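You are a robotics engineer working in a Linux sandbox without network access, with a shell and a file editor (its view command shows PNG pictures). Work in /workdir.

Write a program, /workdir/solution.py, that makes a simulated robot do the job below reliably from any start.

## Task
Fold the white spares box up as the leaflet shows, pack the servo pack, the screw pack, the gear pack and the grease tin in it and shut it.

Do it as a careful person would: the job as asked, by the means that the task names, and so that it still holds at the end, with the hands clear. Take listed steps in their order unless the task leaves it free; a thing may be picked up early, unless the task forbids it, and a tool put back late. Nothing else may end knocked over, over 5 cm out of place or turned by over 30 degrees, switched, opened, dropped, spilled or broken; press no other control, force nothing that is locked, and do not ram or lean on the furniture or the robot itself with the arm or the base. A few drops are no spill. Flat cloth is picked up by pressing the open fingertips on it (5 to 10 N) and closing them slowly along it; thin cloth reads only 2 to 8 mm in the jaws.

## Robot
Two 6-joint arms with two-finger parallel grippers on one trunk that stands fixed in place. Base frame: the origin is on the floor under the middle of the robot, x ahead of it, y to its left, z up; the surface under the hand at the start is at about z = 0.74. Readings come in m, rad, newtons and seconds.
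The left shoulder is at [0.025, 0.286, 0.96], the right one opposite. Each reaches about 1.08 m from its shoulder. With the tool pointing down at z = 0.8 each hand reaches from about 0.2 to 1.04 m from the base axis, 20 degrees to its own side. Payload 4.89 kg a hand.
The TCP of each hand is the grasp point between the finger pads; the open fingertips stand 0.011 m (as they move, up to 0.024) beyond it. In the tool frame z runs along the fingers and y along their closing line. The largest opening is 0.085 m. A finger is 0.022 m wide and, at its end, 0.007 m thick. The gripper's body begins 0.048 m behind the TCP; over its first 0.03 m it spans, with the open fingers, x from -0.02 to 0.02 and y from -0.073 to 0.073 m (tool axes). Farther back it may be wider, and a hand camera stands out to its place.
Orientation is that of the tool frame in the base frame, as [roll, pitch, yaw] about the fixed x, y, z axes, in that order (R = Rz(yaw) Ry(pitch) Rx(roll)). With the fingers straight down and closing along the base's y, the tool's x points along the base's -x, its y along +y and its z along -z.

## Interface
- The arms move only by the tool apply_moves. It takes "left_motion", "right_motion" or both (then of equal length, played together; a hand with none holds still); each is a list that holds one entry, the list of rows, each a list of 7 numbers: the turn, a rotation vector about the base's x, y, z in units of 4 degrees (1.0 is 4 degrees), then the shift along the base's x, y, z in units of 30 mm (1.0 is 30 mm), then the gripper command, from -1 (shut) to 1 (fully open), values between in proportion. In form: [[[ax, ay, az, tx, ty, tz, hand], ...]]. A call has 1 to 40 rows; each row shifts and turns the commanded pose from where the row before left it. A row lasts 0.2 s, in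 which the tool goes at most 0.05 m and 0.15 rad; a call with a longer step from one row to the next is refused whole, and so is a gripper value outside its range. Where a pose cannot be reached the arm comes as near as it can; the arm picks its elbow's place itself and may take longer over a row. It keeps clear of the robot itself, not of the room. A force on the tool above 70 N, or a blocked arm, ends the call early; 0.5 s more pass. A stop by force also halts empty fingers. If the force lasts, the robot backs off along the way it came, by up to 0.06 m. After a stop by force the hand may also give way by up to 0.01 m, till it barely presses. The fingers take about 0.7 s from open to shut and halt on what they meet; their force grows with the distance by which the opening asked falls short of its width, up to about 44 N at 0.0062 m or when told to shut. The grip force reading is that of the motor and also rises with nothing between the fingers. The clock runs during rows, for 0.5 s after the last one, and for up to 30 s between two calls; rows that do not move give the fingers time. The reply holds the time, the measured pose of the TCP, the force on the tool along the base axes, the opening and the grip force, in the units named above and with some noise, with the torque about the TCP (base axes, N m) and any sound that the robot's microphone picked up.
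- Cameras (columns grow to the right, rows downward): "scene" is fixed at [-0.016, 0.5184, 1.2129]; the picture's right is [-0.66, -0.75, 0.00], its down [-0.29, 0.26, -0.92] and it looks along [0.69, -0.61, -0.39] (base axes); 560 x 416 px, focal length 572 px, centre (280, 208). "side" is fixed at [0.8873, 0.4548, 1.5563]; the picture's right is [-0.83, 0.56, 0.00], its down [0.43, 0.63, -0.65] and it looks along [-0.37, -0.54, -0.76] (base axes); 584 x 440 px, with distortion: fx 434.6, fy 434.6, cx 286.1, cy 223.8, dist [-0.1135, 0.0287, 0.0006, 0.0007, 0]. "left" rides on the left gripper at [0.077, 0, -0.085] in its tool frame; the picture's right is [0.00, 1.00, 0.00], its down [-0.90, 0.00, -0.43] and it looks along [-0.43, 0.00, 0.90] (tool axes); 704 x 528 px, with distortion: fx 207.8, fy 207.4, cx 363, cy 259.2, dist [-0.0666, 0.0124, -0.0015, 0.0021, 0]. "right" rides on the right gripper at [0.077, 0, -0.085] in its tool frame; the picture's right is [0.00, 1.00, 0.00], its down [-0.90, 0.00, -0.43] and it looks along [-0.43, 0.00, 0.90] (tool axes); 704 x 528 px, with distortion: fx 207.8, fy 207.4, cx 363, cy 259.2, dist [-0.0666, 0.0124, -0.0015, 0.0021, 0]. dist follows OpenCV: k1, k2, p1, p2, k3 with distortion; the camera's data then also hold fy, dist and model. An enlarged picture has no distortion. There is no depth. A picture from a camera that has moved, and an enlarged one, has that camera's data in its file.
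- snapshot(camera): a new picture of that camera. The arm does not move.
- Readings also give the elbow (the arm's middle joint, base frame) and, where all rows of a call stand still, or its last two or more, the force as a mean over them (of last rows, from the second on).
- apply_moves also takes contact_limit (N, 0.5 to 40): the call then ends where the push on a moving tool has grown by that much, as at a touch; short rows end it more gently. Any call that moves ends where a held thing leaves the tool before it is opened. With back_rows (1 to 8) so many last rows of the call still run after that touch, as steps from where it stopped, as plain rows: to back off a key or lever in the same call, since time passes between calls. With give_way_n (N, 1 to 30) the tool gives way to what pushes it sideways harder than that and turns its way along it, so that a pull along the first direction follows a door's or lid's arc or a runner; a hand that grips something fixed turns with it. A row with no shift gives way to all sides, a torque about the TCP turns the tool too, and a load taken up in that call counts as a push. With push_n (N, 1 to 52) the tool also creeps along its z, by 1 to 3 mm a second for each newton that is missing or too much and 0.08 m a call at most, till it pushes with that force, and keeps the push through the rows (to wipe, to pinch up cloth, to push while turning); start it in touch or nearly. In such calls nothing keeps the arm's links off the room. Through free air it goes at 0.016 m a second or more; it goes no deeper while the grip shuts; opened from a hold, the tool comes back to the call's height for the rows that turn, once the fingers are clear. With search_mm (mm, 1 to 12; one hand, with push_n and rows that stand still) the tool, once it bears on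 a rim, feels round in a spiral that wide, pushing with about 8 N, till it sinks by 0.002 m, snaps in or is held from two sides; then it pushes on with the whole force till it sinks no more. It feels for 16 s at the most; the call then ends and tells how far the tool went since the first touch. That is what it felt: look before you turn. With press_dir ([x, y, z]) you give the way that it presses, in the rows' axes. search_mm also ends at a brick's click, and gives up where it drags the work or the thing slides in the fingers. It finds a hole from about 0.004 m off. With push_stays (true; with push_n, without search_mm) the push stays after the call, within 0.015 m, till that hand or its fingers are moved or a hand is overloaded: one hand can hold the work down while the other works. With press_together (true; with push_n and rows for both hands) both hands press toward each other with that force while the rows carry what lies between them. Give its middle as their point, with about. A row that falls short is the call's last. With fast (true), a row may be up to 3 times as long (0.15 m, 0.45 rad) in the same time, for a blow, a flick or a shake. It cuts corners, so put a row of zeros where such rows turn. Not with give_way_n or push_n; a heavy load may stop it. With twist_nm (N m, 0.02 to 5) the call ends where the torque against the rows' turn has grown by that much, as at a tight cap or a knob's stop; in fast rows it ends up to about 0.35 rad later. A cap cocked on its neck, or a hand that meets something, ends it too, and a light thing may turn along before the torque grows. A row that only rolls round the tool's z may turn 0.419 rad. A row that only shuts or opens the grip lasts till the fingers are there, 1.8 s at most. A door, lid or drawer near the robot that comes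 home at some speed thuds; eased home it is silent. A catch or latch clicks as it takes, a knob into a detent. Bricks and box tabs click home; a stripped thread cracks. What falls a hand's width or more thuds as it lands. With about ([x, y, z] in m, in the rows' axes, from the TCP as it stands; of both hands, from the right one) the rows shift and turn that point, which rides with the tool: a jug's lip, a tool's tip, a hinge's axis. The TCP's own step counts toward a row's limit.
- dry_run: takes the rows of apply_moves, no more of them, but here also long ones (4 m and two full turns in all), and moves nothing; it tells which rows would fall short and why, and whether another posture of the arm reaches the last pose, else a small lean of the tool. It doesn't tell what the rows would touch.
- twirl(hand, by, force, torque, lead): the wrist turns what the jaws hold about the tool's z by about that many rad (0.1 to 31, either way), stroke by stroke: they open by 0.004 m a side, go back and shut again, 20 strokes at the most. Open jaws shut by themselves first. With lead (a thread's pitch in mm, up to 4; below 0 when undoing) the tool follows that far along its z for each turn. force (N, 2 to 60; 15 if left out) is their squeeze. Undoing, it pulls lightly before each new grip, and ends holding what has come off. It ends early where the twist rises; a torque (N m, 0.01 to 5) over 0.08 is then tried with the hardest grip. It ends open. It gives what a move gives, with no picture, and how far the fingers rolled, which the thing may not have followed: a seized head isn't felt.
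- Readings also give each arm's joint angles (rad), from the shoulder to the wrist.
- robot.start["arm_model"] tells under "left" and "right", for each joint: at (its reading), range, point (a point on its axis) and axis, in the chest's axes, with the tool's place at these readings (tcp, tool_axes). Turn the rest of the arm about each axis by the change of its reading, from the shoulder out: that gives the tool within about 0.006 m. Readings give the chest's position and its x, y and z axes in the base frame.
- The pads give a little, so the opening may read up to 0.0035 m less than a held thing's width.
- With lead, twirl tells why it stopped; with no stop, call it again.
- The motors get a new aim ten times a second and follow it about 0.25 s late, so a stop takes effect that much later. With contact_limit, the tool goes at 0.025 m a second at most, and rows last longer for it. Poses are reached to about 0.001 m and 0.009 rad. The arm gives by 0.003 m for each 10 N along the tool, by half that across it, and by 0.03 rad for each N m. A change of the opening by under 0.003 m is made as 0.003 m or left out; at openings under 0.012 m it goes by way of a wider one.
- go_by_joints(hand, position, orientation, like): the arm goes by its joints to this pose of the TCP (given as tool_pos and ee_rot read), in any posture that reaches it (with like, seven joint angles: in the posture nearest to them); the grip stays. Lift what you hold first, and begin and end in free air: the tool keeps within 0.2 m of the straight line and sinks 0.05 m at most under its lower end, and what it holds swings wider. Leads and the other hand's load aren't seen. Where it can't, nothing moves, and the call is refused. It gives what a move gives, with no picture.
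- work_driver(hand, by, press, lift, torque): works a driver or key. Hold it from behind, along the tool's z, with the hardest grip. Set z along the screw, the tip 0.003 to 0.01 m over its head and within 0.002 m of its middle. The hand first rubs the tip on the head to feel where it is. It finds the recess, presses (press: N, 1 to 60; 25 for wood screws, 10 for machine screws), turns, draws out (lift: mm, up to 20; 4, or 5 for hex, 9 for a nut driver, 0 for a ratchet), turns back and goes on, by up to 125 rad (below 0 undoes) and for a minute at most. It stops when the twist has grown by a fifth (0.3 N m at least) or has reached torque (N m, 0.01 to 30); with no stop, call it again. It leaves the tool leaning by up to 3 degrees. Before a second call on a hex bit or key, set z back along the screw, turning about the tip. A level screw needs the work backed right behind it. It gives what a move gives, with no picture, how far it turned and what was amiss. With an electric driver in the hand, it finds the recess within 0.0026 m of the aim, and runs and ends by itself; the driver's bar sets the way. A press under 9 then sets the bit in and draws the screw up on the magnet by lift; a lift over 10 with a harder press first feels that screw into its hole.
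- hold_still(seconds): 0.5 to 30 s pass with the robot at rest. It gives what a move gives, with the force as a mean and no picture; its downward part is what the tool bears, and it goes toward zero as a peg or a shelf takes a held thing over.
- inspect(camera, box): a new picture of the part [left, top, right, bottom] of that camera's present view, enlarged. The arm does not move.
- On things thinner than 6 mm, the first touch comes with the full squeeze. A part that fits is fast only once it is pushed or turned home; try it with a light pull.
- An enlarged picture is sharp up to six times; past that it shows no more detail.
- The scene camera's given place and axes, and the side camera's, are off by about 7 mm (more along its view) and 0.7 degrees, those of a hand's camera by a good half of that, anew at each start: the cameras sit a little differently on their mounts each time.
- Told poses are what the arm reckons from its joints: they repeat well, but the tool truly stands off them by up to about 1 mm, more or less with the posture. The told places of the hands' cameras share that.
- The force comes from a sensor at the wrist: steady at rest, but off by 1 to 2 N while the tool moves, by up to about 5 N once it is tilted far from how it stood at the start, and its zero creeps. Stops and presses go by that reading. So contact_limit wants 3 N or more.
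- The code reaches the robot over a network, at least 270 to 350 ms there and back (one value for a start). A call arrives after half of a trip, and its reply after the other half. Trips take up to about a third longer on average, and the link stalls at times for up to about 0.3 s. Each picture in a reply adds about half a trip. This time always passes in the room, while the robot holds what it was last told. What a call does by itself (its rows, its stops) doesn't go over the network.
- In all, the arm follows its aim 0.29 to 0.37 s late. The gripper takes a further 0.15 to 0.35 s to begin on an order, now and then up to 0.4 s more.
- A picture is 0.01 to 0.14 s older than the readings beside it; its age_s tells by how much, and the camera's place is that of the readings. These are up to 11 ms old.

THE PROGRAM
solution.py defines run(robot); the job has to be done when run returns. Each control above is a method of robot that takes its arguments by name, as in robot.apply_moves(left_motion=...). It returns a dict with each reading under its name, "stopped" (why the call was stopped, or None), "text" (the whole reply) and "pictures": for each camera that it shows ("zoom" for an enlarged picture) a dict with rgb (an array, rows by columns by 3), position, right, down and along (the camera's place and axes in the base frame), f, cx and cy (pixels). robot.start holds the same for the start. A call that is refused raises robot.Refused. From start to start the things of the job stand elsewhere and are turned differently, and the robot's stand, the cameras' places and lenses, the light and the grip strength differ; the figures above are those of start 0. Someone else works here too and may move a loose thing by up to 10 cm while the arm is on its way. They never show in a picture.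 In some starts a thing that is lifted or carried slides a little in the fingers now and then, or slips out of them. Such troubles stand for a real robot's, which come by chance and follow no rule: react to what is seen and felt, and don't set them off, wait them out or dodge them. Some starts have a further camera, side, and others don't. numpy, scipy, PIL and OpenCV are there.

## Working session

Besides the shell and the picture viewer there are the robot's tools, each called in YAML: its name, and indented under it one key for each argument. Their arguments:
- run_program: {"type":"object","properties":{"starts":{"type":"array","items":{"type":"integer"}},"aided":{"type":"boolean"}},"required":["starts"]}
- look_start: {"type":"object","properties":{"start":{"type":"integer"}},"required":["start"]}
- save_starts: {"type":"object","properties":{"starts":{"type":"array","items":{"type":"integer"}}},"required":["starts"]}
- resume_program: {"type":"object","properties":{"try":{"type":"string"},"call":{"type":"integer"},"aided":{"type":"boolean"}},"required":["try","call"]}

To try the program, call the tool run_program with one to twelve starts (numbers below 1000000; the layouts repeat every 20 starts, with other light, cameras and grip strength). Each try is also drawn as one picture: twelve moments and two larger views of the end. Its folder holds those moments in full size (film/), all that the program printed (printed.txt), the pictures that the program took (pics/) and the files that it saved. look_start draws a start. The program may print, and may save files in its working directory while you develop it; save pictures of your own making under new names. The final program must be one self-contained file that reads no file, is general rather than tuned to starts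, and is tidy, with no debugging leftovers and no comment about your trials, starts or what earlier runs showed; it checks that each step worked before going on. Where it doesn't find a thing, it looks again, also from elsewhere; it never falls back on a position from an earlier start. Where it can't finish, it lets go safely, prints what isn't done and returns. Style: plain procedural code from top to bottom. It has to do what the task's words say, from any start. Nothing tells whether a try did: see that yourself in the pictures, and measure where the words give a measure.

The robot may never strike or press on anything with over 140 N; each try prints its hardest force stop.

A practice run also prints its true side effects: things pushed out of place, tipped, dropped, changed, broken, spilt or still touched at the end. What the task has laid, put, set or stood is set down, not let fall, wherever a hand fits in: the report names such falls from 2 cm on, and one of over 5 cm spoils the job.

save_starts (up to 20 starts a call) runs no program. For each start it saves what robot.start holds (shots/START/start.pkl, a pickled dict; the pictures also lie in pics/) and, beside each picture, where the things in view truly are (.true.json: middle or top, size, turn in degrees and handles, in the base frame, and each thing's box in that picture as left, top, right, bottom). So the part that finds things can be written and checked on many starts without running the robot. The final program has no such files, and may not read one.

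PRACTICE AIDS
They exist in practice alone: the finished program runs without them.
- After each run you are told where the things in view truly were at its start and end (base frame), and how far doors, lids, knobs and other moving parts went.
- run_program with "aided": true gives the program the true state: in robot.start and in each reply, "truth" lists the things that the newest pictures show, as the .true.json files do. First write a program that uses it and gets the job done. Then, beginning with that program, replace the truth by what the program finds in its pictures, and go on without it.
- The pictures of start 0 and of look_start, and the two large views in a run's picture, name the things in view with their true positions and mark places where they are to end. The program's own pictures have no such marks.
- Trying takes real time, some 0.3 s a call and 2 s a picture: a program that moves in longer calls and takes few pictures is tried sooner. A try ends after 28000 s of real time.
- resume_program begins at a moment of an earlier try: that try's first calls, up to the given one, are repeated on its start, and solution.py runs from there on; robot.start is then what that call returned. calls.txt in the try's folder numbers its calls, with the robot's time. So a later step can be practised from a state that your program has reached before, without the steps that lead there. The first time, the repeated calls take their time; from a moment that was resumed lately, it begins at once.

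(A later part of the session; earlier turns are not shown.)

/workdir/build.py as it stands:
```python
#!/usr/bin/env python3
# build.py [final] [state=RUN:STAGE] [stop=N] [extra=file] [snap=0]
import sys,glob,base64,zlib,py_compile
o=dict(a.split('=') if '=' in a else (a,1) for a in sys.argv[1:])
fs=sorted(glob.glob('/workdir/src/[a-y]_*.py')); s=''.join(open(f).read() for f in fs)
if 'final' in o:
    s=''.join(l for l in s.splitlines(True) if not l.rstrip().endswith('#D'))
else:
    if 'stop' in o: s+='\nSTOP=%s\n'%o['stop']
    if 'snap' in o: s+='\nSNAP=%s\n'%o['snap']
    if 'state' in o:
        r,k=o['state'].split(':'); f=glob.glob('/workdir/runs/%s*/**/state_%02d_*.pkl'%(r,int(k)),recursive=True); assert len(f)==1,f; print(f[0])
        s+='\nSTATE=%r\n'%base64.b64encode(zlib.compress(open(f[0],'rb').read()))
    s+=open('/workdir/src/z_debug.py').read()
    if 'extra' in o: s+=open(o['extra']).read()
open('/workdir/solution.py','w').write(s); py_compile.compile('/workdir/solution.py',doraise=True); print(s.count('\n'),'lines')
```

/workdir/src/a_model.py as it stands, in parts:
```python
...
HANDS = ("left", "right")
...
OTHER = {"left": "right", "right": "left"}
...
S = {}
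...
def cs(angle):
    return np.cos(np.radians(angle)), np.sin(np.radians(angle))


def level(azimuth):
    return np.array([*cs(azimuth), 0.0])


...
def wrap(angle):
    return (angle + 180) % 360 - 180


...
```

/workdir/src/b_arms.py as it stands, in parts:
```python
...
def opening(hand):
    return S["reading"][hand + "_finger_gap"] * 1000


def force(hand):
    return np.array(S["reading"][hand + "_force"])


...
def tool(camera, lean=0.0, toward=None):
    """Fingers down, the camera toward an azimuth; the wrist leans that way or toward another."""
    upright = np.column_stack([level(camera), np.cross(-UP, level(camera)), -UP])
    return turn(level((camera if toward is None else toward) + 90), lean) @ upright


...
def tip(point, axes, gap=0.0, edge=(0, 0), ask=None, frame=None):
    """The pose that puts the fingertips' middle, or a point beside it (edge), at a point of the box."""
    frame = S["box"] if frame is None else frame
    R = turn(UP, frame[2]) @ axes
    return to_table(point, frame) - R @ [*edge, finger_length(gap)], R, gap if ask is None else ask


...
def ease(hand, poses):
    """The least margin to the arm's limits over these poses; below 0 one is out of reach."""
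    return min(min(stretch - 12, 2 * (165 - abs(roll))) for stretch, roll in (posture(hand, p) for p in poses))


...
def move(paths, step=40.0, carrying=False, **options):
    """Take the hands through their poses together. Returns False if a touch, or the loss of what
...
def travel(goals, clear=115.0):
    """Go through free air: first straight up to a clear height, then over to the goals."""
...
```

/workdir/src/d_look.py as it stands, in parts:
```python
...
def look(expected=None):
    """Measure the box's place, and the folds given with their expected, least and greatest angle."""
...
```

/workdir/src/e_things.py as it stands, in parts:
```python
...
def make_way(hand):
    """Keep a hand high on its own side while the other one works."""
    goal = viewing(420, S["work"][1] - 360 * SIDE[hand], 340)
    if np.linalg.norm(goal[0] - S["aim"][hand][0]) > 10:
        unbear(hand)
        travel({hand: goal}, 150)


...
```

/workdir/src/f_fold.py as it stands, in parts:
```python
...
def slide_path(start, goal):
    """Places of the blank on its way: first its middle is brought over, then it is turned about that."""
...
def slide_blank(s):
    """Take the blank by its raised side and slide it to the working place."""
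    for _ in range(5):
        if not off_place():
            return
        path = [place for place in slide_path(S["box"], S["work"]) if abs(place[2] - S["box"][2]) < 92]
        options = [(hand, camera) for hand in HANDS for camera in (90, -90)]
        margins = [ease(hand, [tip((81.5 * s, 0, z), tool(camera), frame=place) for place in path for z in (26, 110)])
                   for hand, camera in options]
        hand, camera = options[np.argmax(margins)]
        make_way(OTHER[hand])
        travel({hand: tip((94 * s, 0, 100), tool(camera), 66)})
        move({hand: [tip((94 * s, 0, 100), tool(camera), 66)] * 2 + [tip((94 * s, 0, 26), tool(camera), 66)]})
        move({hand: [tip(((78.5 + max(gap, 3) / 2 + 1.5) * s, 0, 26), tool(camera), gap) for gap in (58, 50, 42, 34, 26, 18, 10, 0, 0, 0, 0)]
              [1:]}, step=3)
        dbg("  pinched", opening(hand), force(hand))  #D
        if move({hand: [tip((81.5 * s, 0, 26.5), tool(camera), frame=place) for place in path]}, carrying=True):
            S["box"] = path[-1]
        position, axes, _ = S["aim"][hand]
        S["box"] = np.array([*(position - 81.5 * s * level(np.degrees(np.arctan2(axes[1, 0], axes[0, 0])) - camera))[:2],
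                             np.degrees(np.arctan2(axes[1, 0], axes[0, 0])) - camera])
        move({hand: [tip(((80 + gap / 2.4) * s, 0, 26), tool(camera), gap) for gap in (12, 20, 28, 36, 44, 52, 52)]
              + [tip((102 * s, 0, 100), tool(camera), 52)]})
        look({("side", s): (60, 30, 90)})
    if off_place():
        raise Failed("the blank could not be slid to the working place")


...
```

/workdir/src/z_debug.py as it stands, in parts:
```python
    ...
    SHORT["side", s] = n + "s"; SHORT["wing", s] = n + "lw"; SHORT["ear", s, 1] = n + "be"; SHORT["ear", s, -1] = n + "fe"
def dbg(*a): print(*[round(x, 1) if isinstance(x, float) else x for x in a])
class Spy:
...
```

View /workdir/runs/039_start4/film.png

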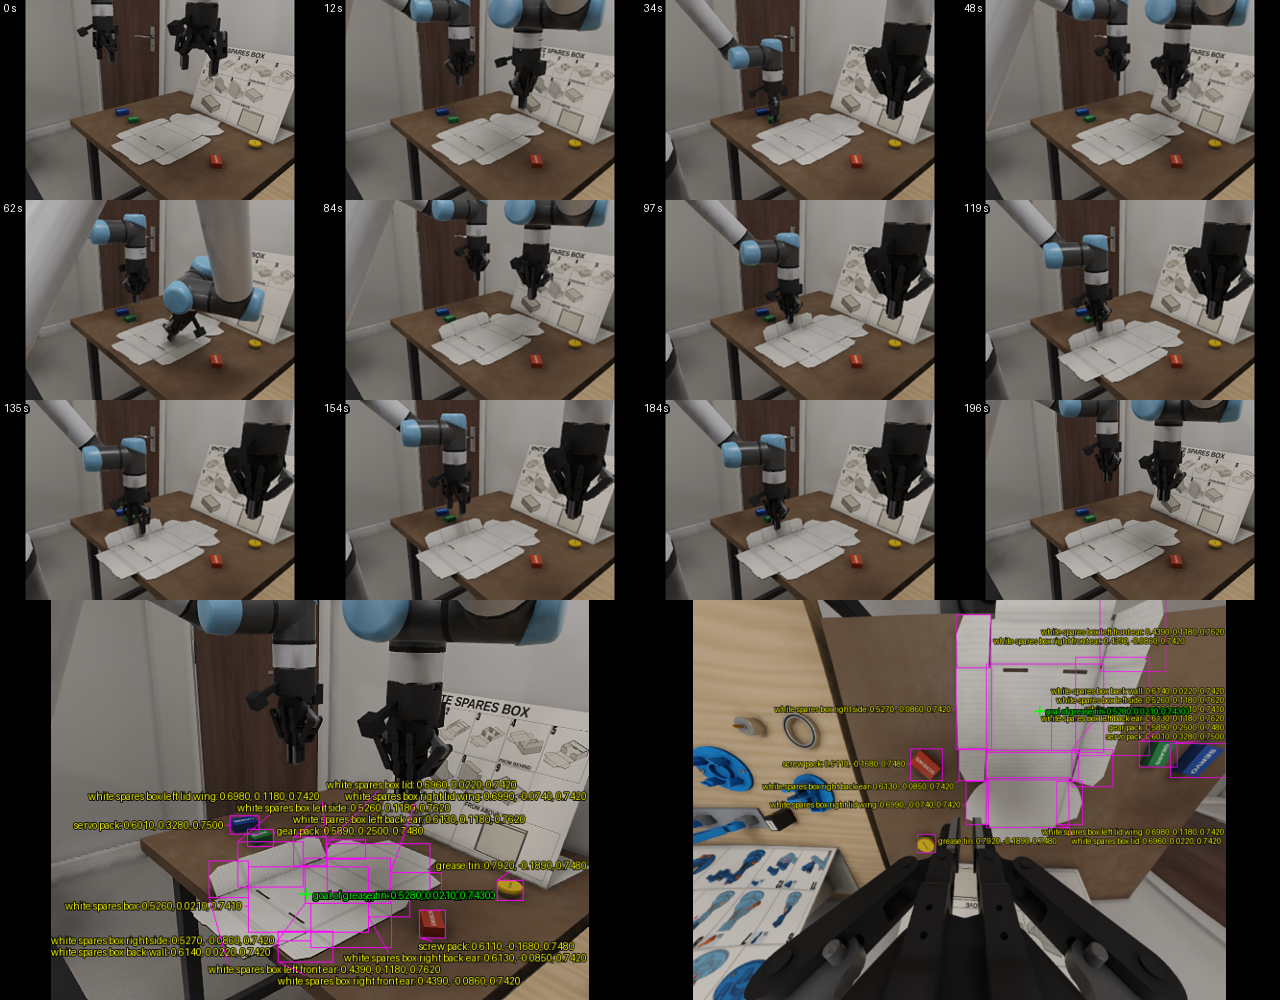

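```bash
cd /workdir; python3 - <<'E'
p='src/f_fold.py'; s=open(p).read()
a=s.index('        path = [place for place in slide_path(S["box"], S["work"]) if'); b=s.index('        look({("side", s): (60, 30, 90)})')
s=s[:a]+'''        c, sn = cs(S["folds"]["side", s])
        middle = s * (81.5 + (24.5 * c / sn + 51.3 * c) / 2)
        path = [place for place in slide_path(S["box"], S["work"]) if abs(place[2] - S["box"][2]) < 92]
        options = [(hand, camera) for hand in HANDS for camera in (90, -90)]
        margins = [ease(hand, [tip((middle, 0, z), tool(camera), frame=place) for place in path for z in (26, 110)])
                   for hand, camera in options]
        hand, camera = options[np.argmax(margins)]
        make_way(OTHER[hand])
        travel({hand: tip((middle, 0, 100), tool(camera), 50)})
        move({hand: [tip((middle, 0, z), tool(camera), 50) for z in (100, 26)]})
        move({hand: [tip((middle, 0, z), tool(camera), gap) for gap, z in ((35, 26), (20, 26), (0, 26), (0, 27), (0, 29), (0, 29))]})
        dbg("  pinched", opening(hand), force(hand))  #D
        move({hand: [tip((middle, 0, 29), tool(camera), frame=place) for place in path]}, carrying=True)
        position, axes, _ = S["aim"][hand]
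        yaw = wrap(np.degrees(np.arctan2(axes[1, 0], axes[0, 0])) - camera)
        S["box"] = np.array([*(position - middle * level(yaw))[:2], yaw])
        move({hand: [tip((middle, 0, z), tool(camera), gap) for gap, z in ((12, 28), (20, 27), (35, 27), (50, 27), (50, 27), (50, 100))]})
'''+s[b:]
open(p,'w').write(s)
E
./build.py
```

```text
1416 lines
```

run_program:
  starts: [4,1]
  aided: true

```text
start 4: the program ran to its end; ended at 739 s after 282 calls; force stops 0; side effects: none; picture: runs/040_start4/film.png
truly, at the start (base frame, m): white spares box middle [0.596, 0.05, 0.741], turned -87.0 degrees; servo pack middle [0.601, 0.328, 0.75], turned -13.0 degrees; white spares box inside top [0.598, 0.05, 0.743], turned -87.0 degrees; screw pack middle [0.611, -0.168, 0.748], turned -135.0 degrees; gear pack middle [0.594, 0.233, 0.748], turned -25.0 degrees; grease tin middle [0.792, -0.189, 0.748], turned -159.0 degrees; white spares box left front ear middle [0.504, 0.153, 0.741], turned to -0.0 degrees (shut 90.0, open 0.0); white spares box right front ear middle [0.514, -0.06, 0.741], turned to -0.0 degrees (shut 90.0, open 0.0); white spares box left side middle [0.592, 0.157, 0.741], turned to -0.0 degrees (shut 90.0, open 0.0); white spares box right side middle [0.601, -0.057, 0.741], turned to -0.0 degrees (shut 90.0, open 0.0); white spares box left back ear middle [0.678, 0.161, 0.741], turned to 0.0 degrees (shut 90.0, open 0.0); white spares box right back ear middle [0.688, -0.053, 0.741], turned to 0.0 degrees (shut 90.0, open 0.0); white spares box front wall middle [0.509, 0.046, 0.741], turned to -0.0 degrees (shut 90.0, open 0.0); white spares box wall top middle [0.48, 0.045, 0.741], turned to -0.0 degrees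 (shut 90.0, open 0.0); white spares box inner wall middle [0.452, 0.044, 0.741], turned to -0.0 degrees (shut 90.0, open 0.0); white spares box back wall middle [0.684, 0.054, 0.741], turned to -0.0 degrees (shut 90.0, open 0.0)
truly, at the end (base frame, m): white spares box middle [0.526, 0.052, 0.741], turned -90.0 degrees; servo pack middle [0.504, 0.084, 0.753], turned -89.0 degrees; white spares box inside top [0.527, 0.052, 0.743], turned -90.0 degrees; screw pack middle [0.551, 0.082, 0.751], turned -90.0 degrees; gear pack middle [0.504, 0.019, 0.751], turned 89.0 degrees; grease tin middle [0.547, 0.017, 0.751], turned -161.0 degrees; white spares box right back ear middle [0.584, -0.001, 0.767], turned to 89.7 degrees (shut 90.0, open 0.0); white spares box left back ear middle [0.584, 0.105, 0.767], turned to 89.6 degrees (shut 90.0, open 0.0); white spares box right lid wing middle [0.53, -0.025, 0.772], turned to 88.9 degrees (shut 90.0, open 0.0); white spares box left lid wing middle [0.531, 0.129, 0.772], turned to 88.5 degrees (shut 90.0, open 0.0); white spares box right side middle [0.526, -0.03, 0.767], turned to 89.6 degrees (shut 90.0, open 0.0); white spares box left side middle [0.526, 0.134, 0.767], turned to 89.6 degrees (shut 90.0, open 0.0); white spares box back wall middle [0.588, 0.052, 0.767], turned to 87.6 degrees (shut 90.0, open 0.0); white spares box lid middle [0.533, 0.052, 0.791], turned to 94.2 degrees (shut 90.0, open 0.0); white spares box right front ear middle [0.467, 0.0, 0.767], turned to 89.6 degrees (shut 90.0, open 0.0); white spares box left front ear middle [0.467, 0.104, 0.767], turned to 89.6 degrees (shut 90.0, open 0.0)
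truly, parts that move: white spares box left front ear turns from 90 (shut) to 0 (open) degrees: -0 at the start, -41.6 to 152.5 on the way, 89.6 at the end; white spares box right front ear turns from 90 (shut) to 0 (open) degrees: -0 at the start, -44.7 to 151.9 on the way, 89.6 at the end; white spares box left side turns from 90 (shut) to 0 (open) degrees: -0 at the start, -0 to 151.7 on the way, 89.6 at the end; white spares box right side turns from 90 (shut) to 0 (open) degrees: -0 at the start, -0 to 152.5 on the way, 89.6 at the end; white spares box left back ear turns from 90 (shut) to 0 (open) degrees: 0 at the start, -42 to 151.8 on the way, 89.6 at the end; white spares box right back ear turns from 90 (shut) to 0 (open) degrees: 0 at the start, -45.1 to 151.8 on the way, 89.7 at the end; white spares box front wall turns from 90 (shut) to 0 (open) degrees: -0 at the start, -0.8 to 90.6 on the way, 89.6 at the end; white spares box wall top turns from 90 (shut) to 0 (open) degrees: -0 at the start, -0.6 to 84.3 on the way, 77.8 at the end
e=89(82)
bear [ 0.9 -0.9 21. ]
  edge off -1.3 felt 7.7 end 6.1
#199 look [527.3  51.6 -90.3] 0.77  err [ 0.3 -0.9 -0. ] fw=88 wt=83 iw=97(96) flap=47(47) ls=95(91) llw=93(89) lfe=90(90) lbe=89(82) rs=94(91) rlw=94(90) rfe=90(90) rbe=90(82)
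== stage 7 call 199 t 529.3
#208 look [526.9  50.7 -90.7] 0.70  err [ 0.4 -0.3  0.4] fw=89(90) wt=83(79) iw=97(100) bw=33(33) flap=48(46) ls=93(89) llw=93(89) lfe=90(90) lbe=90(84) rs=92(89) rlw=93(90) rfe=90(90) rbe=91(84)
== stage 8 call 208 t 560.4
#211  thing servo pack [601. 330. 166.] 0.82 err [ 0. -2.  1.] ('left', 90, 0) 22
  gripped 52.0
  carried servo pack [ 506.2   80.  -270.7] True
#219  thing servo pack [506.2  82.   88. ] 0.49 err [-1.2 -2.   1. ]
#222  thing screw pack [ 611. -168.   46.] 0.75 err [ 0.  0. -1.] ('right', 90, 0) 22
  gripped 46.0
  carried screw pack [ 551.2   80.4 -270.7] True
#230  thing screw pack [551.2  79.4  88. ] 0.40 err [0.8 0.6 1. ]
#233  thing gear pack [591. 249.   2.] 0.41 err [-2.  0. -2.] ('left', 90, 0) 22
  gripped 42.0
  carried gear pack [ 505.5   18.  -270.7] True
#241  thing gear pack [506.5  19.   88. ] 0.46 err [-2.5 -1.   1. ]
#244  thing grease tin [ 794. -189.    0.] 0.90 err [-2.  0. 21.] ('right', 90, 0) 22
  gripped 39.2
  carried grease tin [ 549.5   17.4 -270.7] True
#252  thing grease tin [546.5  16.4   0. ] 0.60 err [ 0.5  0.6 20. ]
== stage 9 call 252 t 665.4
#255 look [526.5  52.2 -89.8] 0.72  err [ 0.6 -0.1  0.2] fw=89(90) wt=83(79) iw=97(100) bw=33(34) flap=48(46) ls=93(89) llw=92(89) lfe=90(90) lbe=91(84) rs=92(89) rlw=93(90) rfe=90(90) rbe=91(84)
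#261 57 box [ 0.2 -1.1 -0.2] tilt 0 bw=90 flap=46 fw=90 iw=101 lbe=90 lfe=90 lid=56 rbe=90 rfe=90 wt=78
#265 behind box [ 0.2 -1.4 -0.2] tilt 0 bw=89 flap=62 fw=90 iw=101 lbe=90 lfe=90 lid=65 rbe=90 rfe=90 wt=78
#267 flap box [ 0.2 -1.4 -0.2] tilt 0 bw=88 flap=103 fw=90 iw=101 lbe=89 lfe=90 lid=67 rbe=89 rfe=90 wt=78
  in [-3.9  2.1 14.9]
#270 in box [ 0.2 -1.4 -0.2] tilt 0 bw=88 flap=102 fw=90 iw=101 lbe=90 lfe=90 lid=78 rbe=90 rfe=90 wt=78
#273 held box [ 0.2 -1.1 -0.2] tilt 0 bw=86 flap=98 fw=90 iw=101 lfe=90 lid=80 rbe=89 rfe=90 rlw=90 wt=78
  58 [-1.5  1.4  5.7]
#276 58 box [ 0.3 -0.9 -0.4] tilt 0 bw=88 flap=87 iw=101 lbe=90 lid=93 llw=88 rbe=90 rlw=89 rs=89 wt=78
  flush [-0.4  1.7  8. ]
#282 look [521.1  52.4 -90.4] 0.69  err [0.5 4.6 0.4] fw=95(90) wt=84(78) iw=97(101) bw=83(88) lid=102(94) flap=88(86) ls=96(90) llw=92(88) lfe=90(90) lbe=90(90) rs=97(90) rlw=92(89) rfe=90(90) rbe=90(90)
DONE t 737.4

start 1: the program ran to its end; ended at 817 s after 315 calls; force stops 0; side effects: none; picture: runs/040_start1/film.png
truly, at the start (base frame, m): white spares box middle [0.705, 0.225, 0.741], turned 162.0 degrees; servo pack middle [0.541, 0.298, 0.75], turned -171.0 degrees; white spares box inside top [0.705, 0.223, 0.743], turned 162.0 degrees; screw pack middle [0.453, -0.213, 0.748], turned -62.0 degrees; gear pack middle [0.473, 0.199, 0.748], turned 27.0 degrees; grease tin middle [0.539, -0.136, 0.748], turned -41.0 degrees; white spares box right front ear middle [0.631, 0.342, 0.741], turned to -0.0 degrees (shut 90.0, open 0.0); white spares box inner wall middle [0.751, 0.362, 0.741], turned to -0.0 degrees (shut 90.0, open 0.0); white spares box wall top middle [0.742, 0.335, 0.741], turned to -0.0 degrees (shut 90.0, open 0.0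); white spares box front wall middle [0.733, 0.308, 0.741], turned to -0.0 degrees (shut 90.0, open 0.0); white spares box right side middle [0.604, 0.259, 0.741], turned to -0.0 degrees (shut 90.0, open 0.0); white spares box left front ear middle [0.835, 0.274, 0.741], turned to -0.0 degrees (shut 90.0, open 0.0); white spares box lid flap middle [0.628, -0.009, 0.741], turned to 0.0 degrees (shut 90.0, open 0.0); white spares box right back ear middle [0.577, 0.176, 0.741], turned to 0.0 degrees (shut 90.0, open 0.0); white spares box left side middle [0.807, 0.191, 0.741], turned to -0.0 degrees (shut 90.0, open 0.0); white spares box back wall middle [0.678, 0.142, 0.741], turned to -0.0 degrees (shut 90.0, open 0.0)
truly, at the end (base frame, m): white spares box middle [0.526, 0.049, 0.741], turned -96.0 degrees; servo pack middle [0.507, 0.084, 0.753], turned 85.0 degrees; white spares box inside top [0.528, 0.048, 0.743], turned -96.0 degrees; screw pack middle [0.553, 0.077, 0.751], turned -96.0 degrees; gear pack middle [0.501, 0.02, 0.751], turned 84.0 degrees; grease tin middle [0.545, 0.015, 0.751], turned -48.0 degrees; white spares box right back ear middle [0.578, -0.01, 0.767], turned to 89.6 degrees (shut 90.0, open 0.0); white spares box left lid wing middle [0.539, 0.125, 0.772], turned to 88.6 degrees (shut 90.0, open 0.0); white spares box left back ear middle [0.59, 0.095, 0.767], turned to 89.6 degrees (shut 90.0, open 0.0); white spares box left side middle [0.535, 0.13, 0.767], turned to 89.6 degrees (shut 90.0, open 0.0); white spares box right lid wing middle [0.522, -0.029, 0.772], turned to 88.6 degrees (shut 90.0, open 0.0); white spares box right side middle [0.517, -0.033, 0.767], turned to 89.6 degrees (shut 90.0, open 0.0); white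 spares box back wall middle [0.588, 0.042, 0.767], turned to 87.6 degrees (shut 90.0, open 0.0); white spares box lid middle [0.533, 0.048, 0.791], turned to 94.4 degrees (shut 90.0, open 0.0); white spares box left front ear middle [0.473, 0.107, 0.767], turned to 89.6 degrees (shut 90.0, open 0.0); white spares box right front ear middle [0.462, 0.003, 0.767], turned to 89.6 degrees (shut 90.0, open 0.0)
truly, parts that move: white spares box right front ear turns from 90 (shut) to 0 (open) degrees: -0 at the start, -39.5 to 150.5 on the way, 89.6 at the end; white spares box inner wall turns from 90 (shut) to 0 (open) degrees: -0 at the start, -0 to 109 on the way, 97.3 at the end; white spares box wall top turns from 90 (shut) to 0 (open) degrees: -0 at the start, -0 to 85.4 on the way, 81.8 at the end; white spares box front wall turns from 90 (shut) to 0 (open) degrees: -0 at the start, -0.5 to 90.4 on the way, 89.5 at the end; white spares box right side turns from 90 (shut) to 0 (open) degrees: -0 at the start, -0 to 151.2 on the way, 89.6 at the end; white spares box left front ear turns from 90 (shut) to 0 (open) degrees: -0 at the start, -32.7 to 153.2 on the way, 89.6 at the end; white spares box lid flap turns from 90 (shut) to 0 (open) degrees: 0 at the start, 0 to 105.7 on the way, 85.4 at the end; white spares box right back ear turns from 90 (shut) to 0 (open) degrees: 0 at the start, -39.9 to 150.1 on the way, 89.6 at the end
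rbe=86(81)
bear [-1.5 -1.7 20.1]
  edge off -1.5 felt 8.9 end 6.7
#234 look [528.   49.6 -95.7] 0.86  err [0.7 0.1 0. ] fw=90 wt=102(85) iw=97(94) flap=47(47) ls=95(91) llw=93(89) lfe=90(90) lbe=85(80) rs=94(90) rlw=93(89) rfe=90(90) rbe=86(81)
== stage 7 call 234 t 614.8
#243 look [527.1  49.3 -95.9] 0.74  err [1.2 0.8 0.2] fw=91(90) wt=102(82) iw=97(97) bw=34(34) flap=47(46) ls=92(89) llw=93(89) lfe=90(90) lbe=89(84) rs=92(89) rlw=93(89) rfe=90(90) rbe=88(84)
== stage 8 call 243 t 646.5
#246  thing servo pack [500. 301.   0.] 0.80 err [ 0. -1.  0.] ('left', -90, 0) 22
  gripped 51.8
  carried servo pack [509.1  80.3 -95.9] True
#254  thing servo pack [509.1  82.3  84. ] 0.47 err [-1.1 -1.3  0. ]
#257  thing screw pack [ 453. -212.  118.] 0.75 err [ 0. -1.  0.] ('right', 90, 0) 22
  gripped 46.1
  carried screw pack [ 554.    76.7 -275.9] True
#265  thing screw pack [553.   76.7  78. ] 0.36 err [ 1.  -0.7  6. ]
#267  thing gear pack [ 530. -220.    0.] 0.74 err [0. 0. 0.] ('right', 90, 0) 22
  gripped 41.9
  carried gear pack [ 502.8   18.7 -275.9] True
#275  thing gear pack [506.8  18.7  84. ] 0.45 err [-3.8  0.3  0. ]
#277  thing grease tin [ 600. -219.    0.] 0.89 err [ -1.  -1. -41.] ('right', 90, 0) 22
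  gripped 38.7
  carried grease tin [ 546.6   14.1 -275.9] True
#285  thing grease tin [545.6  16.1   0. ] 0.59 err [  0.4  -1.1 -47. ]
== stage 9 call 285 t 745.5
#288 look [526.8  49.4 -95.8] 0.76  err [1.3 1.  0.1] fw=91(90) wt=102(82) iw=97(97) bw=33(34) flap=47(46) ls=92(89) llw=93(89) lfe=90(90) lbe=88(84) rs=92(89) rlw=93(89) rfe=90(90) rbe=88(84)
#294 57 box [ 1.  -0.6 -0.2] tilt 0 bw=90 flap=46 fw=90 iw=97 lbe=90 lfe=90 lid=56 rbe=90 rfe=90 wt=82
#298 behind box [ 1.1 -1.6 -0.2] tilt 0 bw=89 flap=62 fw=90 iw=97 lbe=90 lfe=90 lid=65 rbe=90 rfe=90 wt=82
#300 flap box [ 0.8 -1.6 -0.2] tilt 0 bw=88 flap=106 fw=90 iw=97 lbe=90 lfe=90 lid=67 rbe=90 rfe=90 wt=82
  in [-4.5  0.4 13.6]
#303 in box [ 0.6 -1.7 -0.6] tilt 0 bw=89 flap=104 fw=90 iw=97 lbe=90 lfe=90 lid=78 rbe=90 rfe=90 wt=82
#306 held box [ 0.8 -1.4 -0.2] tilt 0 bw=86 flap=100 fw=90 iw=97 lfe=90 lid=80 rbe=89 rfe=90 rlw=89 wt=82
  58 [-1.9 -0.5  3.9]
#309 58 box [ 0.6 -1.  -0.4] tilt 0 bw=88 flap=87 iw=97 lbe=90 lid=93 llw=89 rbe=90 rlw=89 rs=89 wt=82
  flush [-1.   1.2  7.6]
#315 look [522.   50.3 -96.2] 0.79  err [1.1 4.2 0. ] fw=95(90) wt=87(82) iw=97(97) bw=83(88) lid=103(94) flap=88(85) ls=96(90) llw=92(89) lfe=92(90) lbe=90(90) rs=97(90) rlw=92(89) rfe=89(90) rbe=90(90)
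DONE t 815.8
```

```bash
cd /workdir; head -90 runs/040_start4/printed.txt | cut -c1-260; echo; head -105 runs/040_start1/printed.txt | cut -c1-260
```

```text
#10 look [596.3  50.5 -87.4] 0.85  err [ 0.2  0.1 -0.1] 
mounts [-3.2  3.6  0.9 -0.1 -0.  -0.5  0.1] [ 1.  -1.7 -1.   0.1  0.  -0.   0.2]
work [527.  40. -90.] [ 877.1  415.4 -406.1  313.6]
#10  thing servo pack [602. 329. 166.] 0.52 
#10  thing screw pack [ 611. -168.   46.] 0.52 
#10  thing gear pack [595. 234. 154.] 0.52 
#10  thing grease tin [ 794. -189.    0.] 0.52 
== stage 0 call 10 t 17.7
#13  thing gear pack [595. 233. 156.] 0.85 err [-1.  0. -1.] ('left', 0, 0) 22
  gripped 32.0
  carried gear pack [590. 250. 180.] True
#21  thing gear pack [590. 250.   0.] 0.84 err [-1. -1.  0.]
#24 look [596.5  50.5 -87.4] 0.89  err [ 0.2 -0.1 -0.1] 
bear [ 0.6  1.7 20.2]
  edge off -0.4 felt 9.8 end 8.6
#37 look [596.5  49.1 -87.4] 0.89  err [ 0.1 -0.1  0.1] ls=57(54)
== stage 1 call 37 t 84.0
  pinched 8.4 [ 0.7 -2.8  5.7]
#46 look [529.2  43.3 -88.1] 0.95  err [0.3 0.  0.1] ls=57(54)
== stage 2 call 46 t 103.2
#54 look [529.4  43.1 -88.3] 0.74  err [ 0.2 -0.2  0.3] ls=56(54)
mounts [-1.4  4.3 -0.2 -0.  -0.3 -0.4  0.3] [ 0.6 -1.1 -0.9  0.2  0.   0.1  0.2]
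bear [ 0.2 -1.3 24.1]
  edge off -0.6 felt 10.0 end 7.9
#67 look [529.1  44.1 -88.2] 0.97  err [ 0.3 -0.1  0.2] ls=56(54) rs=57(54)
== stage 3 call 67 t 149.7
#74 look [530.1  43.1 -88.4] 0.77  err [ 0.3 -0.6  0.2] ls=94(90) rs=94(91)
== stage 4 call 74 t 185.6
bear [-2.8 -2.4 26.9]
#88 look [529.8  43.4 -88.3] 0.80  err [ 0.2 -0.2  0.2] ls=94(90) rs=88(85) rfe=86(82) rbe=88(82)
bear [ 0.1  0.9 22.6]
#102 look [529.8  43.1 -88.3] 0.82  err [ 0.3 -0.4  0.2] ls=89(85) lfe=88(83) lbe=89(82) rs=88(85) rfe=86(82) rbe=89(82)
#108 look [529.8  43.1 -88.2] 0.92  err [ 0.3 -0.4  0.1] ls=95(91) lfe=91(83) lbe=88(82) rs=95(92) rfe=86(82) rbe=90(82)
== stage 5 call 108 t 297.2
bear [ 0.4 -1.9 32.2]
  edge off 0.2 felt 12.7 end 4.0
  pinched 3.2
#122 pinched box [-0.5  1.3  0.4] tilt 1 fw=1 iw=74 lbe=82 lfe=83 ls=92 rbe=82 rfe=82 rs=92 wt=14
#125 front up box [-3.7  5.9  2.1] tilt 0 fw=36 iw=38 lbe=89 lfe=88 ls=92 rbe=82 rfe=82 rs=86 wt=5
#130 over box [-3.7  5.9  2.1] tilt 0 fw=90 iw=131 lbe=89 lfe=90 ls=91 rbe=82 rfe=90 rs=88 wt=16
#136 27 box [-7.7 -1.   0.1] tilt 1 fw=90 iw=138 lbe=82 lfe=90 ls=91 rbe=82 rfe=90 rs=90 wt=14
  squeezed 21.6
#139 squeezed box [-7.7 -5.3  0.4] tilt 1 bw=-1 fw=91 iw=133 lbe=82 lfe=90 ls=91 rbe=82 rfe=90 rs=90 wt=32
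bear [ 2.5  1.4 29.5]
  clicks 0
#145 click box [-7.1 -2.8  0.1] tilt 0 fw=89 iw=103 lbe=82 lfe=90 ls=91 rbe=82 rfe=90 rs=91 wt=72
bear [-0.3  4.  34.6]
  >> #152 heard: click, click
  clicks 2
#153 click box [-6.5 -0.7 -0.4] tilt 0 fw=90 iw=96 lbe=82 lfe=90 ls=91 rbe=82 rfe=90 rs=91 wt=84
#158 look [528.9  49.6 -89.5] 0.83  err [ 0.6 -0.5  0.5] fw=89(90) wt=83(83) iw=97(96) ls=95(91) lfe=90(90) lbe=87(82) rs=94(91) rfe=90(90) rbe=89(82)
== stage 6 call 158 t 412.9
bear [ 0.  -1.1 19.7]
  edge off -1.0 felt 7.9 end 6.3
#172 look [529.   50.4 -89.3] 0.80  err [ 0.6 -0.6  0.4] fw=89 wt=83 iw=97(96) ls=95(91) lfe=90(90) lbe=88(82) rs=94(91) rlw=94(90) rfe=90(90) rbe=89(82)
bear [ 0.8  2.5 18.8]
  edge off -0.7 felt 9.8 end 6.7
#186 look [528.6  48.7 -89.3] 0.78  err [ 0.5 -0.2  0.3] fw=89 wt=83 iw=97(96) ls=95(91) llw=93(89) lfe=90(90) lbe=87(82) rs=93(91) rlw=94(90) rfe=90(90) rbe=89(82)
bear [ 0.9 -0.9 21. ]
  edge off -1.3 felt 7.7 end 6.1
#199 look [527.3  51.6 -90.3] 0.77  err [ 0.3 -0.9 -0. ] fw=88 wt=83 iw=97(96) flap=47(47) ls=95(91) llw=93(89) lfe=90(90) lbe=89(82) rs=94(91) rlw=94(90) rfe=90(90) rbe=90(82)
== stage 7 call 199 t 529.3
#208 look [526.9  50.7 -90.7] 0.70  err [ 0.4 -0.3  0.4] fw=89(90) wt=83(79) iw=97(100) bw=33(33) flap=48(46) ls=93(89) llw=93(89) lfe=90(90) lbe=90(84) rs=92(89) rlw=93(90) rfe=90(90) rbe=91(84)
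== stage 8 call 208 t 560.4
#211  thing servo pack [601. 330. 166.] 0.82 err [ 0. -2.  1.] ('left', 90, 0) 22
  gripped 52.0
  carried servo pack [ 506.2   80.  -270.7] True
#219  thing servo pack [506.2  82.   88. ] 0.49 err [-1.2 -2.   1. ]
#222  thing screw pack [ 611. -168.   46.] 0.75 err [ 0.  0. -1.] ('right', 90, 0) 22
  gripped 46.0
  carried screw pack [ 551.2   80.4 -270.7] True
#230  thing screw pack [551.2  79.4  88. ] 0.40 err [0.8 0.6 1. ]
#233  thing gear pack [591. 249.   2.] 0.41 err [-2.  0. -2.] ('left', 90, 0) 22
  gripped 42.0
  carried gear pack [ 505.5   18.  -270.7] True
#241  thing gear pack [506.5  19.   88. ] 0.46 err [-2.5 -1.   1. ]
#244  thing grease tin [ 794. -189.    0.] 0.90 err [-2.  0. 21.] ('right', 90, 0) 22
  gripped 39.2
  carried grease tin [ 549.5   17.4 -270.7] True
#252  thing grease tin [546.5  16.4   0. ] 0.60 err [ 0.5  0.6 20. ]
== stage 9 call 252 t 665.4
#255 look [526.5  52.2 -89.8] 0.72  err [ 0.6 -0.1  0.2] fw=89(90) wt=83(79) iw=97(100) bw=33(34) flap=48(46) ls=93(89) llw=92(89) lfe=90(90) lbe=91(84) rs=92(89) rlw=93(90) rfe=90(90) rbe=91(84)
#261 57 box [ 0.2 -1.1 -0.2] tilt 0 bw=90 flap=46 fw=90 iw=101 lbe=90 lfe=90 lid=56 rbe=90 rfe=90 wt=78
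#265 behind box [ 0.2 -1.4 -0.2] tilt 0 bw=89 flap=62 fw=90 iw=101 lbe=90 lfe=90 lid=65 rbe=90 rfe=90 wt=78
#267 flap box [ 0.2 -1.4 -0.2] tilt 0 bw=88 flap=103 fw=90 iw=101 lbe=89 lfe=90 lid=67 rbe=89 rfe=90 wt=78
  in [-3.9  2.1 14.9]
#270 in box [ 0.2 -1.4 -0.2] tilt 0 bw=88 flap=102 fw=90 iw=101 lbe=90 lfe=90 lid=78 rbe=90 rfe=90 wt=78
#273 held box [ 0.2 -1.1 -0.2] tilt 0 bw=86 flap=98 fw=90 iw=101 lfe=90 lid=80 rbe=89 rfe=90 rlw=90 wt=78
  58 [-1.5  1.4  5.7]
#276 58 box [ 0.3 -0.9 -0.4] tilt 0 bw=88 flap=87 iw=101 lbe=90 lid=93 llw=88 rbe=90 rlw=89 rs=89 wt=78

#10 look [705.6 226.2 161.6] 0.80  err [-0.2  1.5 -0.1] 
mounts [ 1.3 -0.   5.5 -0.2  0.2 -0.4  0. ] [ 2.5 -1.1 -3.8 -0.3  0.4 -0.1  0.1]
work [527.  40. -90.] [ 877.7  360.8 -412.7  368.2]
#10  thing servo pack [542. 298.  10.] 0.80 
#10  thing screw pack [ 452. -213.  116.] 0.80 
#10  thing gear pack [473. 199.  28.] 0.80 
#10  thing grease tin [ 539. -134.    0.] 0.80 
== stage 0 call 10 t 17.9
#13  thing servo pack [541. 299.   8.] 0.78 err [ 0. -1.  1.] ('left', 180, 0) 22
  gripped 35.8
  carried servo pack [500. 300.   0.] False
#18  thing servo pack None 0.78 
#25  thing servo pack [500. 301.   0.] 0.79 err [ 1. -1.  1.] ('left', 180, 0) 22
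  gripped 35.8
  carried servo pack [500. 300.   0.] True
#33  thing servo pack [500. 301.   0.] 0.80 err [ 0. -1.  0.]
#35  thing gear pack [473. 199.  26.] 0.84 err [0. 0. 1.] ('left', 180, 0) 22
  gripped 32.0
  carried gear pack [ 530. -220.    0.] True
#43  thing gear pack [ 530. -219.    0.] 0.82 err [ 0. -1.  0.]
#46  thing grease tin [ 539. -135.    0.] 0.88 err [  0.  -1. -41.] ('right', 90, 0) 22
  gripped 38.7
  carried grease tin [ 600. -220.   90.] True
#54  thing grease tin [ 600. -219.    0.] 0.90 err [ -1.  -1. -41.]
#57 look [705.5 225.9 161.6] 0.80  err [-0.2  1.2 -0.1] 
bear [ 1.2  2.6 17. ]
  edge off -1.7 felt 9.1 end 9.5
#70 look [706.2 225.1 161.3] 0.80  err [-0.4  1.1 -0. ] rs=55(52)
== stage 1 call 70 t 152.5
  pinched 7.7 [ 2.2 -2.   7.5]
#79 look [ 532.6   54.5 -111.2] 0.87  err [ 0.9  1.2 -0. ] rs=55(52)
  pinched 8.3 [0.1 2.7 6.5]
#88 look [530.3  40.7 -92.3] 0.90  err [0.5 1.  0.2] rs=55(52)
== stage 2 call 88 t 200.1
#96 look [530.7  41.  -92.4] 0.75  err [0.9 0.5 0.4] rs=55(52)
mounts [ 2.3  1.1  5.6 -0.   0.  -0.4 -0. ] [ 2.1 -0.5 -3.  -0.3  0.5 -0.   0.1]
bear [ 0.4  1.3 22.5]
  edge off -1.7 felt 7.9 end 8.3
#109 look [530.9  39.9 -92.5] 0.99  err [1.2 0.2 0.3] ls=55(52) rs=55(52)
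== stage 3 call 109 t 248.0
#116 look [531.2  39.9 -93.2] 0.78  err [1.1 0.3 0.2] ls=93(89) rs=93(90)
== stage 4 call 116 t 284.2
bear [-1.1 -2.1 24. ]
#130 look [531.2  40.2 -93.2] 0.84  err [1.  0.3 0.2] ls=92(89) rs=88(85) rfe=86(82) rbe=86(82)
bear [-0.4  1.4 22.9]
#144 look [530.7  40.3 -93.2] 0.91  err [1.3 0.2 0.3] ls=87(83) lfe=89(83) lbe=87(83) rs=88(85) rfe=86(82) rbe=86(82)
#150 look [530.5  41.5 -93.4] 0.93  err [1.1 0.  0.3] ls=93(90) lfe=90(83) lbe=88(83) rs=94(91) rfe=87(82) rbe=86(82)
== stage 5 call 150 t 393.6
bear [-1.3 -1.4 32.1]
  edge off -0.1 felt 12.3 end 4.4
  pinched 4.8
#164 pinched box [-1.   1.7  0.4] tilt 0 fw=2 iw=8 lbe=83 lfe=83 ls=92 rbe=82 rfe=82 rs=91 wt=74
#167 front up box [-2.4  9.   1.1] tilt 0 fw=35 iw=2 lbe=90 lfe=89 ls=92 rbe=81 rfe=82 rs=85 wt=41
#172 over box [-2.6  9.1  1.3] tilt 0 fw=83 iw=107 lbe=90 lfe=89 ls=92 rbe=81 rfe=89 rs=90 wt=26
#179 27 box [-5.9 -0.4  0.3] tilt 1 fw=88 iw=95 lbe=80 lfe=90 ls=91 rbe=81 rfe=90 rs=91 wt=63
  squeezed 9.3
#182 squeezed box [-5.9 -0.6  0.1] tilt 1 fw=90 iw=109 lbe=80 lfe=90 ls=91 rbe=81 rfe=90 rs=90 wt=71
bear [ 0.9 -0.6 26.7]
  >> #187 heard: click, click
  clicks 2
#188 click box [-5.8 -1.2 -0.6] tilt 0 fw=90 iw=94 lbe=80 lfe=90 ls=91 rbe=81 rfe=90 rs=90 wt=85
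#193 look [529.3  46.7 -94.8] 0.88  err [0.7 0.2 0.1] fw=90(90) wt=95(85) iw=97(94) ls=94(91) lfe=90(90) lbe=85(80) rs=94(90) rfe=90(90) rbe=86(81)
== stage 6 call 193 t 499.2
bear [-1.2 -1.5 20.1]
  edge off -0.3 felt 8.8 end 5.1
#207 look [529.5  47.7 -94.8] 0.89  err [1.1 0.2 0.2] fw=90 wt=99(85) iw=97(94) ls=95(91) lfe=90(90) lbe=85(80) rs=94(90) rlw=93(89) rfe=90 rbe=85(81)
bear [-0.2  0.6 19.3]
  edge off -1.4 felt 8.2 end 6.6
#221 look [529.3  46.6 -94.7] 0.84  err [1.  0.2 0.1] fw=90 wt=100 iw=97(94) ls=94(91) llw=93(89) lfe=90(90) lbe=85(80) rs=94(90) rlw=93(89) rfe=90(90) rbe=86(81)
bear [-1.5 -1.7 20.1]
  edge off -1.5 felt 8.9 end 6.7
#234 look [528.   49.6 -95.7] 0.86  err [0.7 0.1 0. ] fw=90 wt=102(85) iw=97(94) flap=47(47) ls=95(91) llw=93(89) lfe=90(90) lbe=85(80) rs=94(90) rlw=93(89) rfe=90(90) rbe=86(81)
== stage 7 call 234 t 614.8
#243 look [527.1  49.3 -95.9] 0.74  err [1.2 0.8 0.2] fw=91(90) wt=102(82) iw=97(97) bw=34(34) flap=47(46) ls=92(89) llw=93(89) lfe=90(90) lbe=89(84) rs=92(89) rlw=93(89) rfe=90(90) rbe=88(84)
== stage 8 call 243 t 646.5
#246  thing servo pack [500. 301.   0.] 0.80 err [ 0. -1.  0.] ('left', -90, 0) 22
  gripped 51.8
  carried servo pack [509.1  80.3 -95.9] True
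#254  thing servo pack [509.1  82.3  84. ] 0.47 err [-1.1 -1.3  0. ]
#257  thing screw pack [ 453. -212.  118.] 0.75 err [ 0. -1.  0.] ('right', 90, 0) 22
  gripped 46.1
  carried screw pack [ 554.    76.7 -275.9] True
#265  thing screw pack [553.   76.7  78. ] 0.36 err [ 1.  -0.7  6. ]
#267  thing gear pack [ 530. -220.    0.] 0.74 err [0. 0. 0.] ('right', 90, 0) 22
  gripped 41.9
  carried gear pack [ 502.8   18.7 -275.9] True
#275  thing gear pack [506.8  18.7  84. ] 0.45 err [-3.8  0.3  0. ]
#277  thing grease tin [ 600. -219.    0.] 0.89 err [ -1.  -1. -41.] ('right', 90, 0) 22
  gripped 38.7
  carried grease tin [ 546.6   14.1 -275.9] True
#285  thing grease tin [545.6  16.1   0. ] 0.59 err [  0.4  -1.1 -47. ]
== stage 9 call 285 t 745.5
#288 look [526.8  49.4 -95.8] 0.76  err [1.3 1.  0.1] fw=91(90) wt=102(82) iw=97(97) bw=33(34) flap=47(46) ls=92(89) llw=93(89) lfe=90(90) lbe=88(84) rs=92(89) rlw=93(89) rfe=90(90) rbe=88(84)
#294 57 box [ 1.  -0.6 -0.2] tilt 0 bw=90 flap=46 fw=90 iw=97 lbe=90 lfe=90 lid=56 rbe=90 rfe=90 wt=82
#298 behind box [ 1.1 -1.6 -0.2] tilt 0 bw=89 flap=62 fw=90 iw=97 lbe=90 lfe=90 lid=65 rbe=90 rfe=90 wt=82
#300 flap box [ 0.8 -1.6 -0.2] tilt 0 bw=88 flap=106 fw=90 iw=97 lbe=90 lfe=90 lid=67 rbe=90 rfe=90 wt=82
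  in [-4.5  0.4 13.6]
#303 in box [ 0.6 -1.7 -0.6] tilt 0 bw=89 flap=104 fw=90 iw=97 lbe=90 lfe=90 lid=78 rbe=90 rfe=90 wt=82
#306 held box [ 0.8 -1.4 -0.2] tilt 0 bw=86 flap=100 fw=90 iw=97 lfe=90 lid=80 rbe=89 rfe=90 rlw=89 wt=82
  58 [-1.9 -0.5  3.9]
#309 58 box [ 0.6 -1.  -0.4] tilt 0 bw=88 flap=87 iw=97 lbe=90 lid=93 llw=89 rbe=90 rlw=89 rs=89 wt=82
  flush [-1.   1.2  7.6]
#315 look [522.   50.3 -96.2] 0.79  err [1.1 4.2 0. ] fw=95(90) wt=87(82) iw=97(97) bw=83(88) lid=103(94) flap=88(85) ls=96(90) llw=92(89) lfe=92(90) lbe=90(90) rs=97(90) rlw=92(89) rfe=89(90) rbe=90(90)
DONE t 815.8
```

View /workdir/runs/040_start1/film.png

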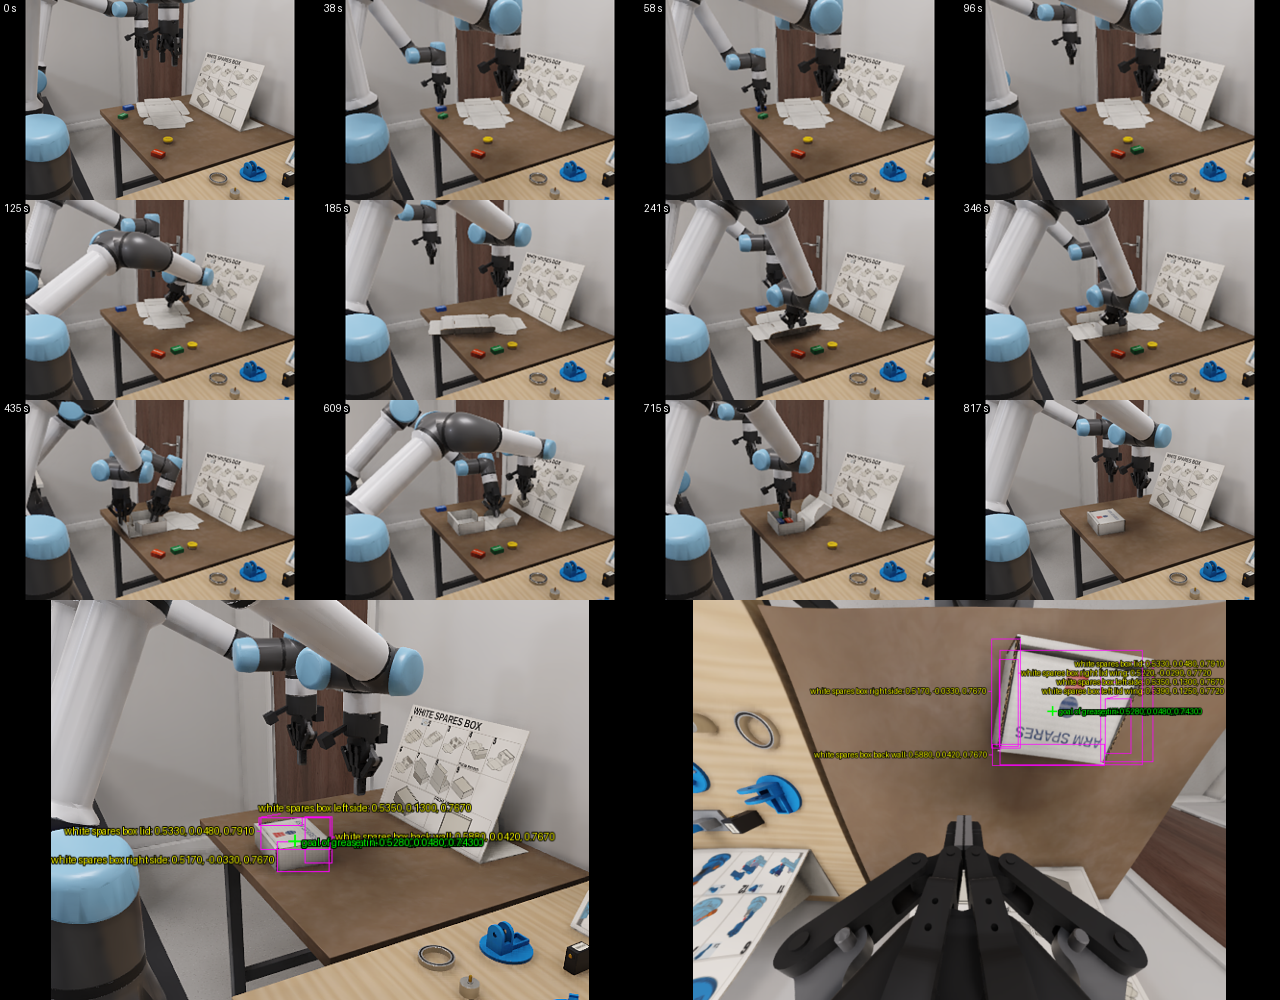

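```bash
cd /workdir; python3 - <<'E'
p='src/z_debug.py'; s=open(p).read()
s=s.replace('''def dbg(*a): print(''','''import builtins
def print(*a):
    with open("log.txt", "a") as f: builtins.print(*a, file=f)
    if str(a[0]).startswith(("Not done", "DONE", "The hands", "Trouble")): builtins.print(*a)
def dbg(*a): print(''')
open(p,'w').write(s)
E
./build.py
```

```text
1420 lines
```

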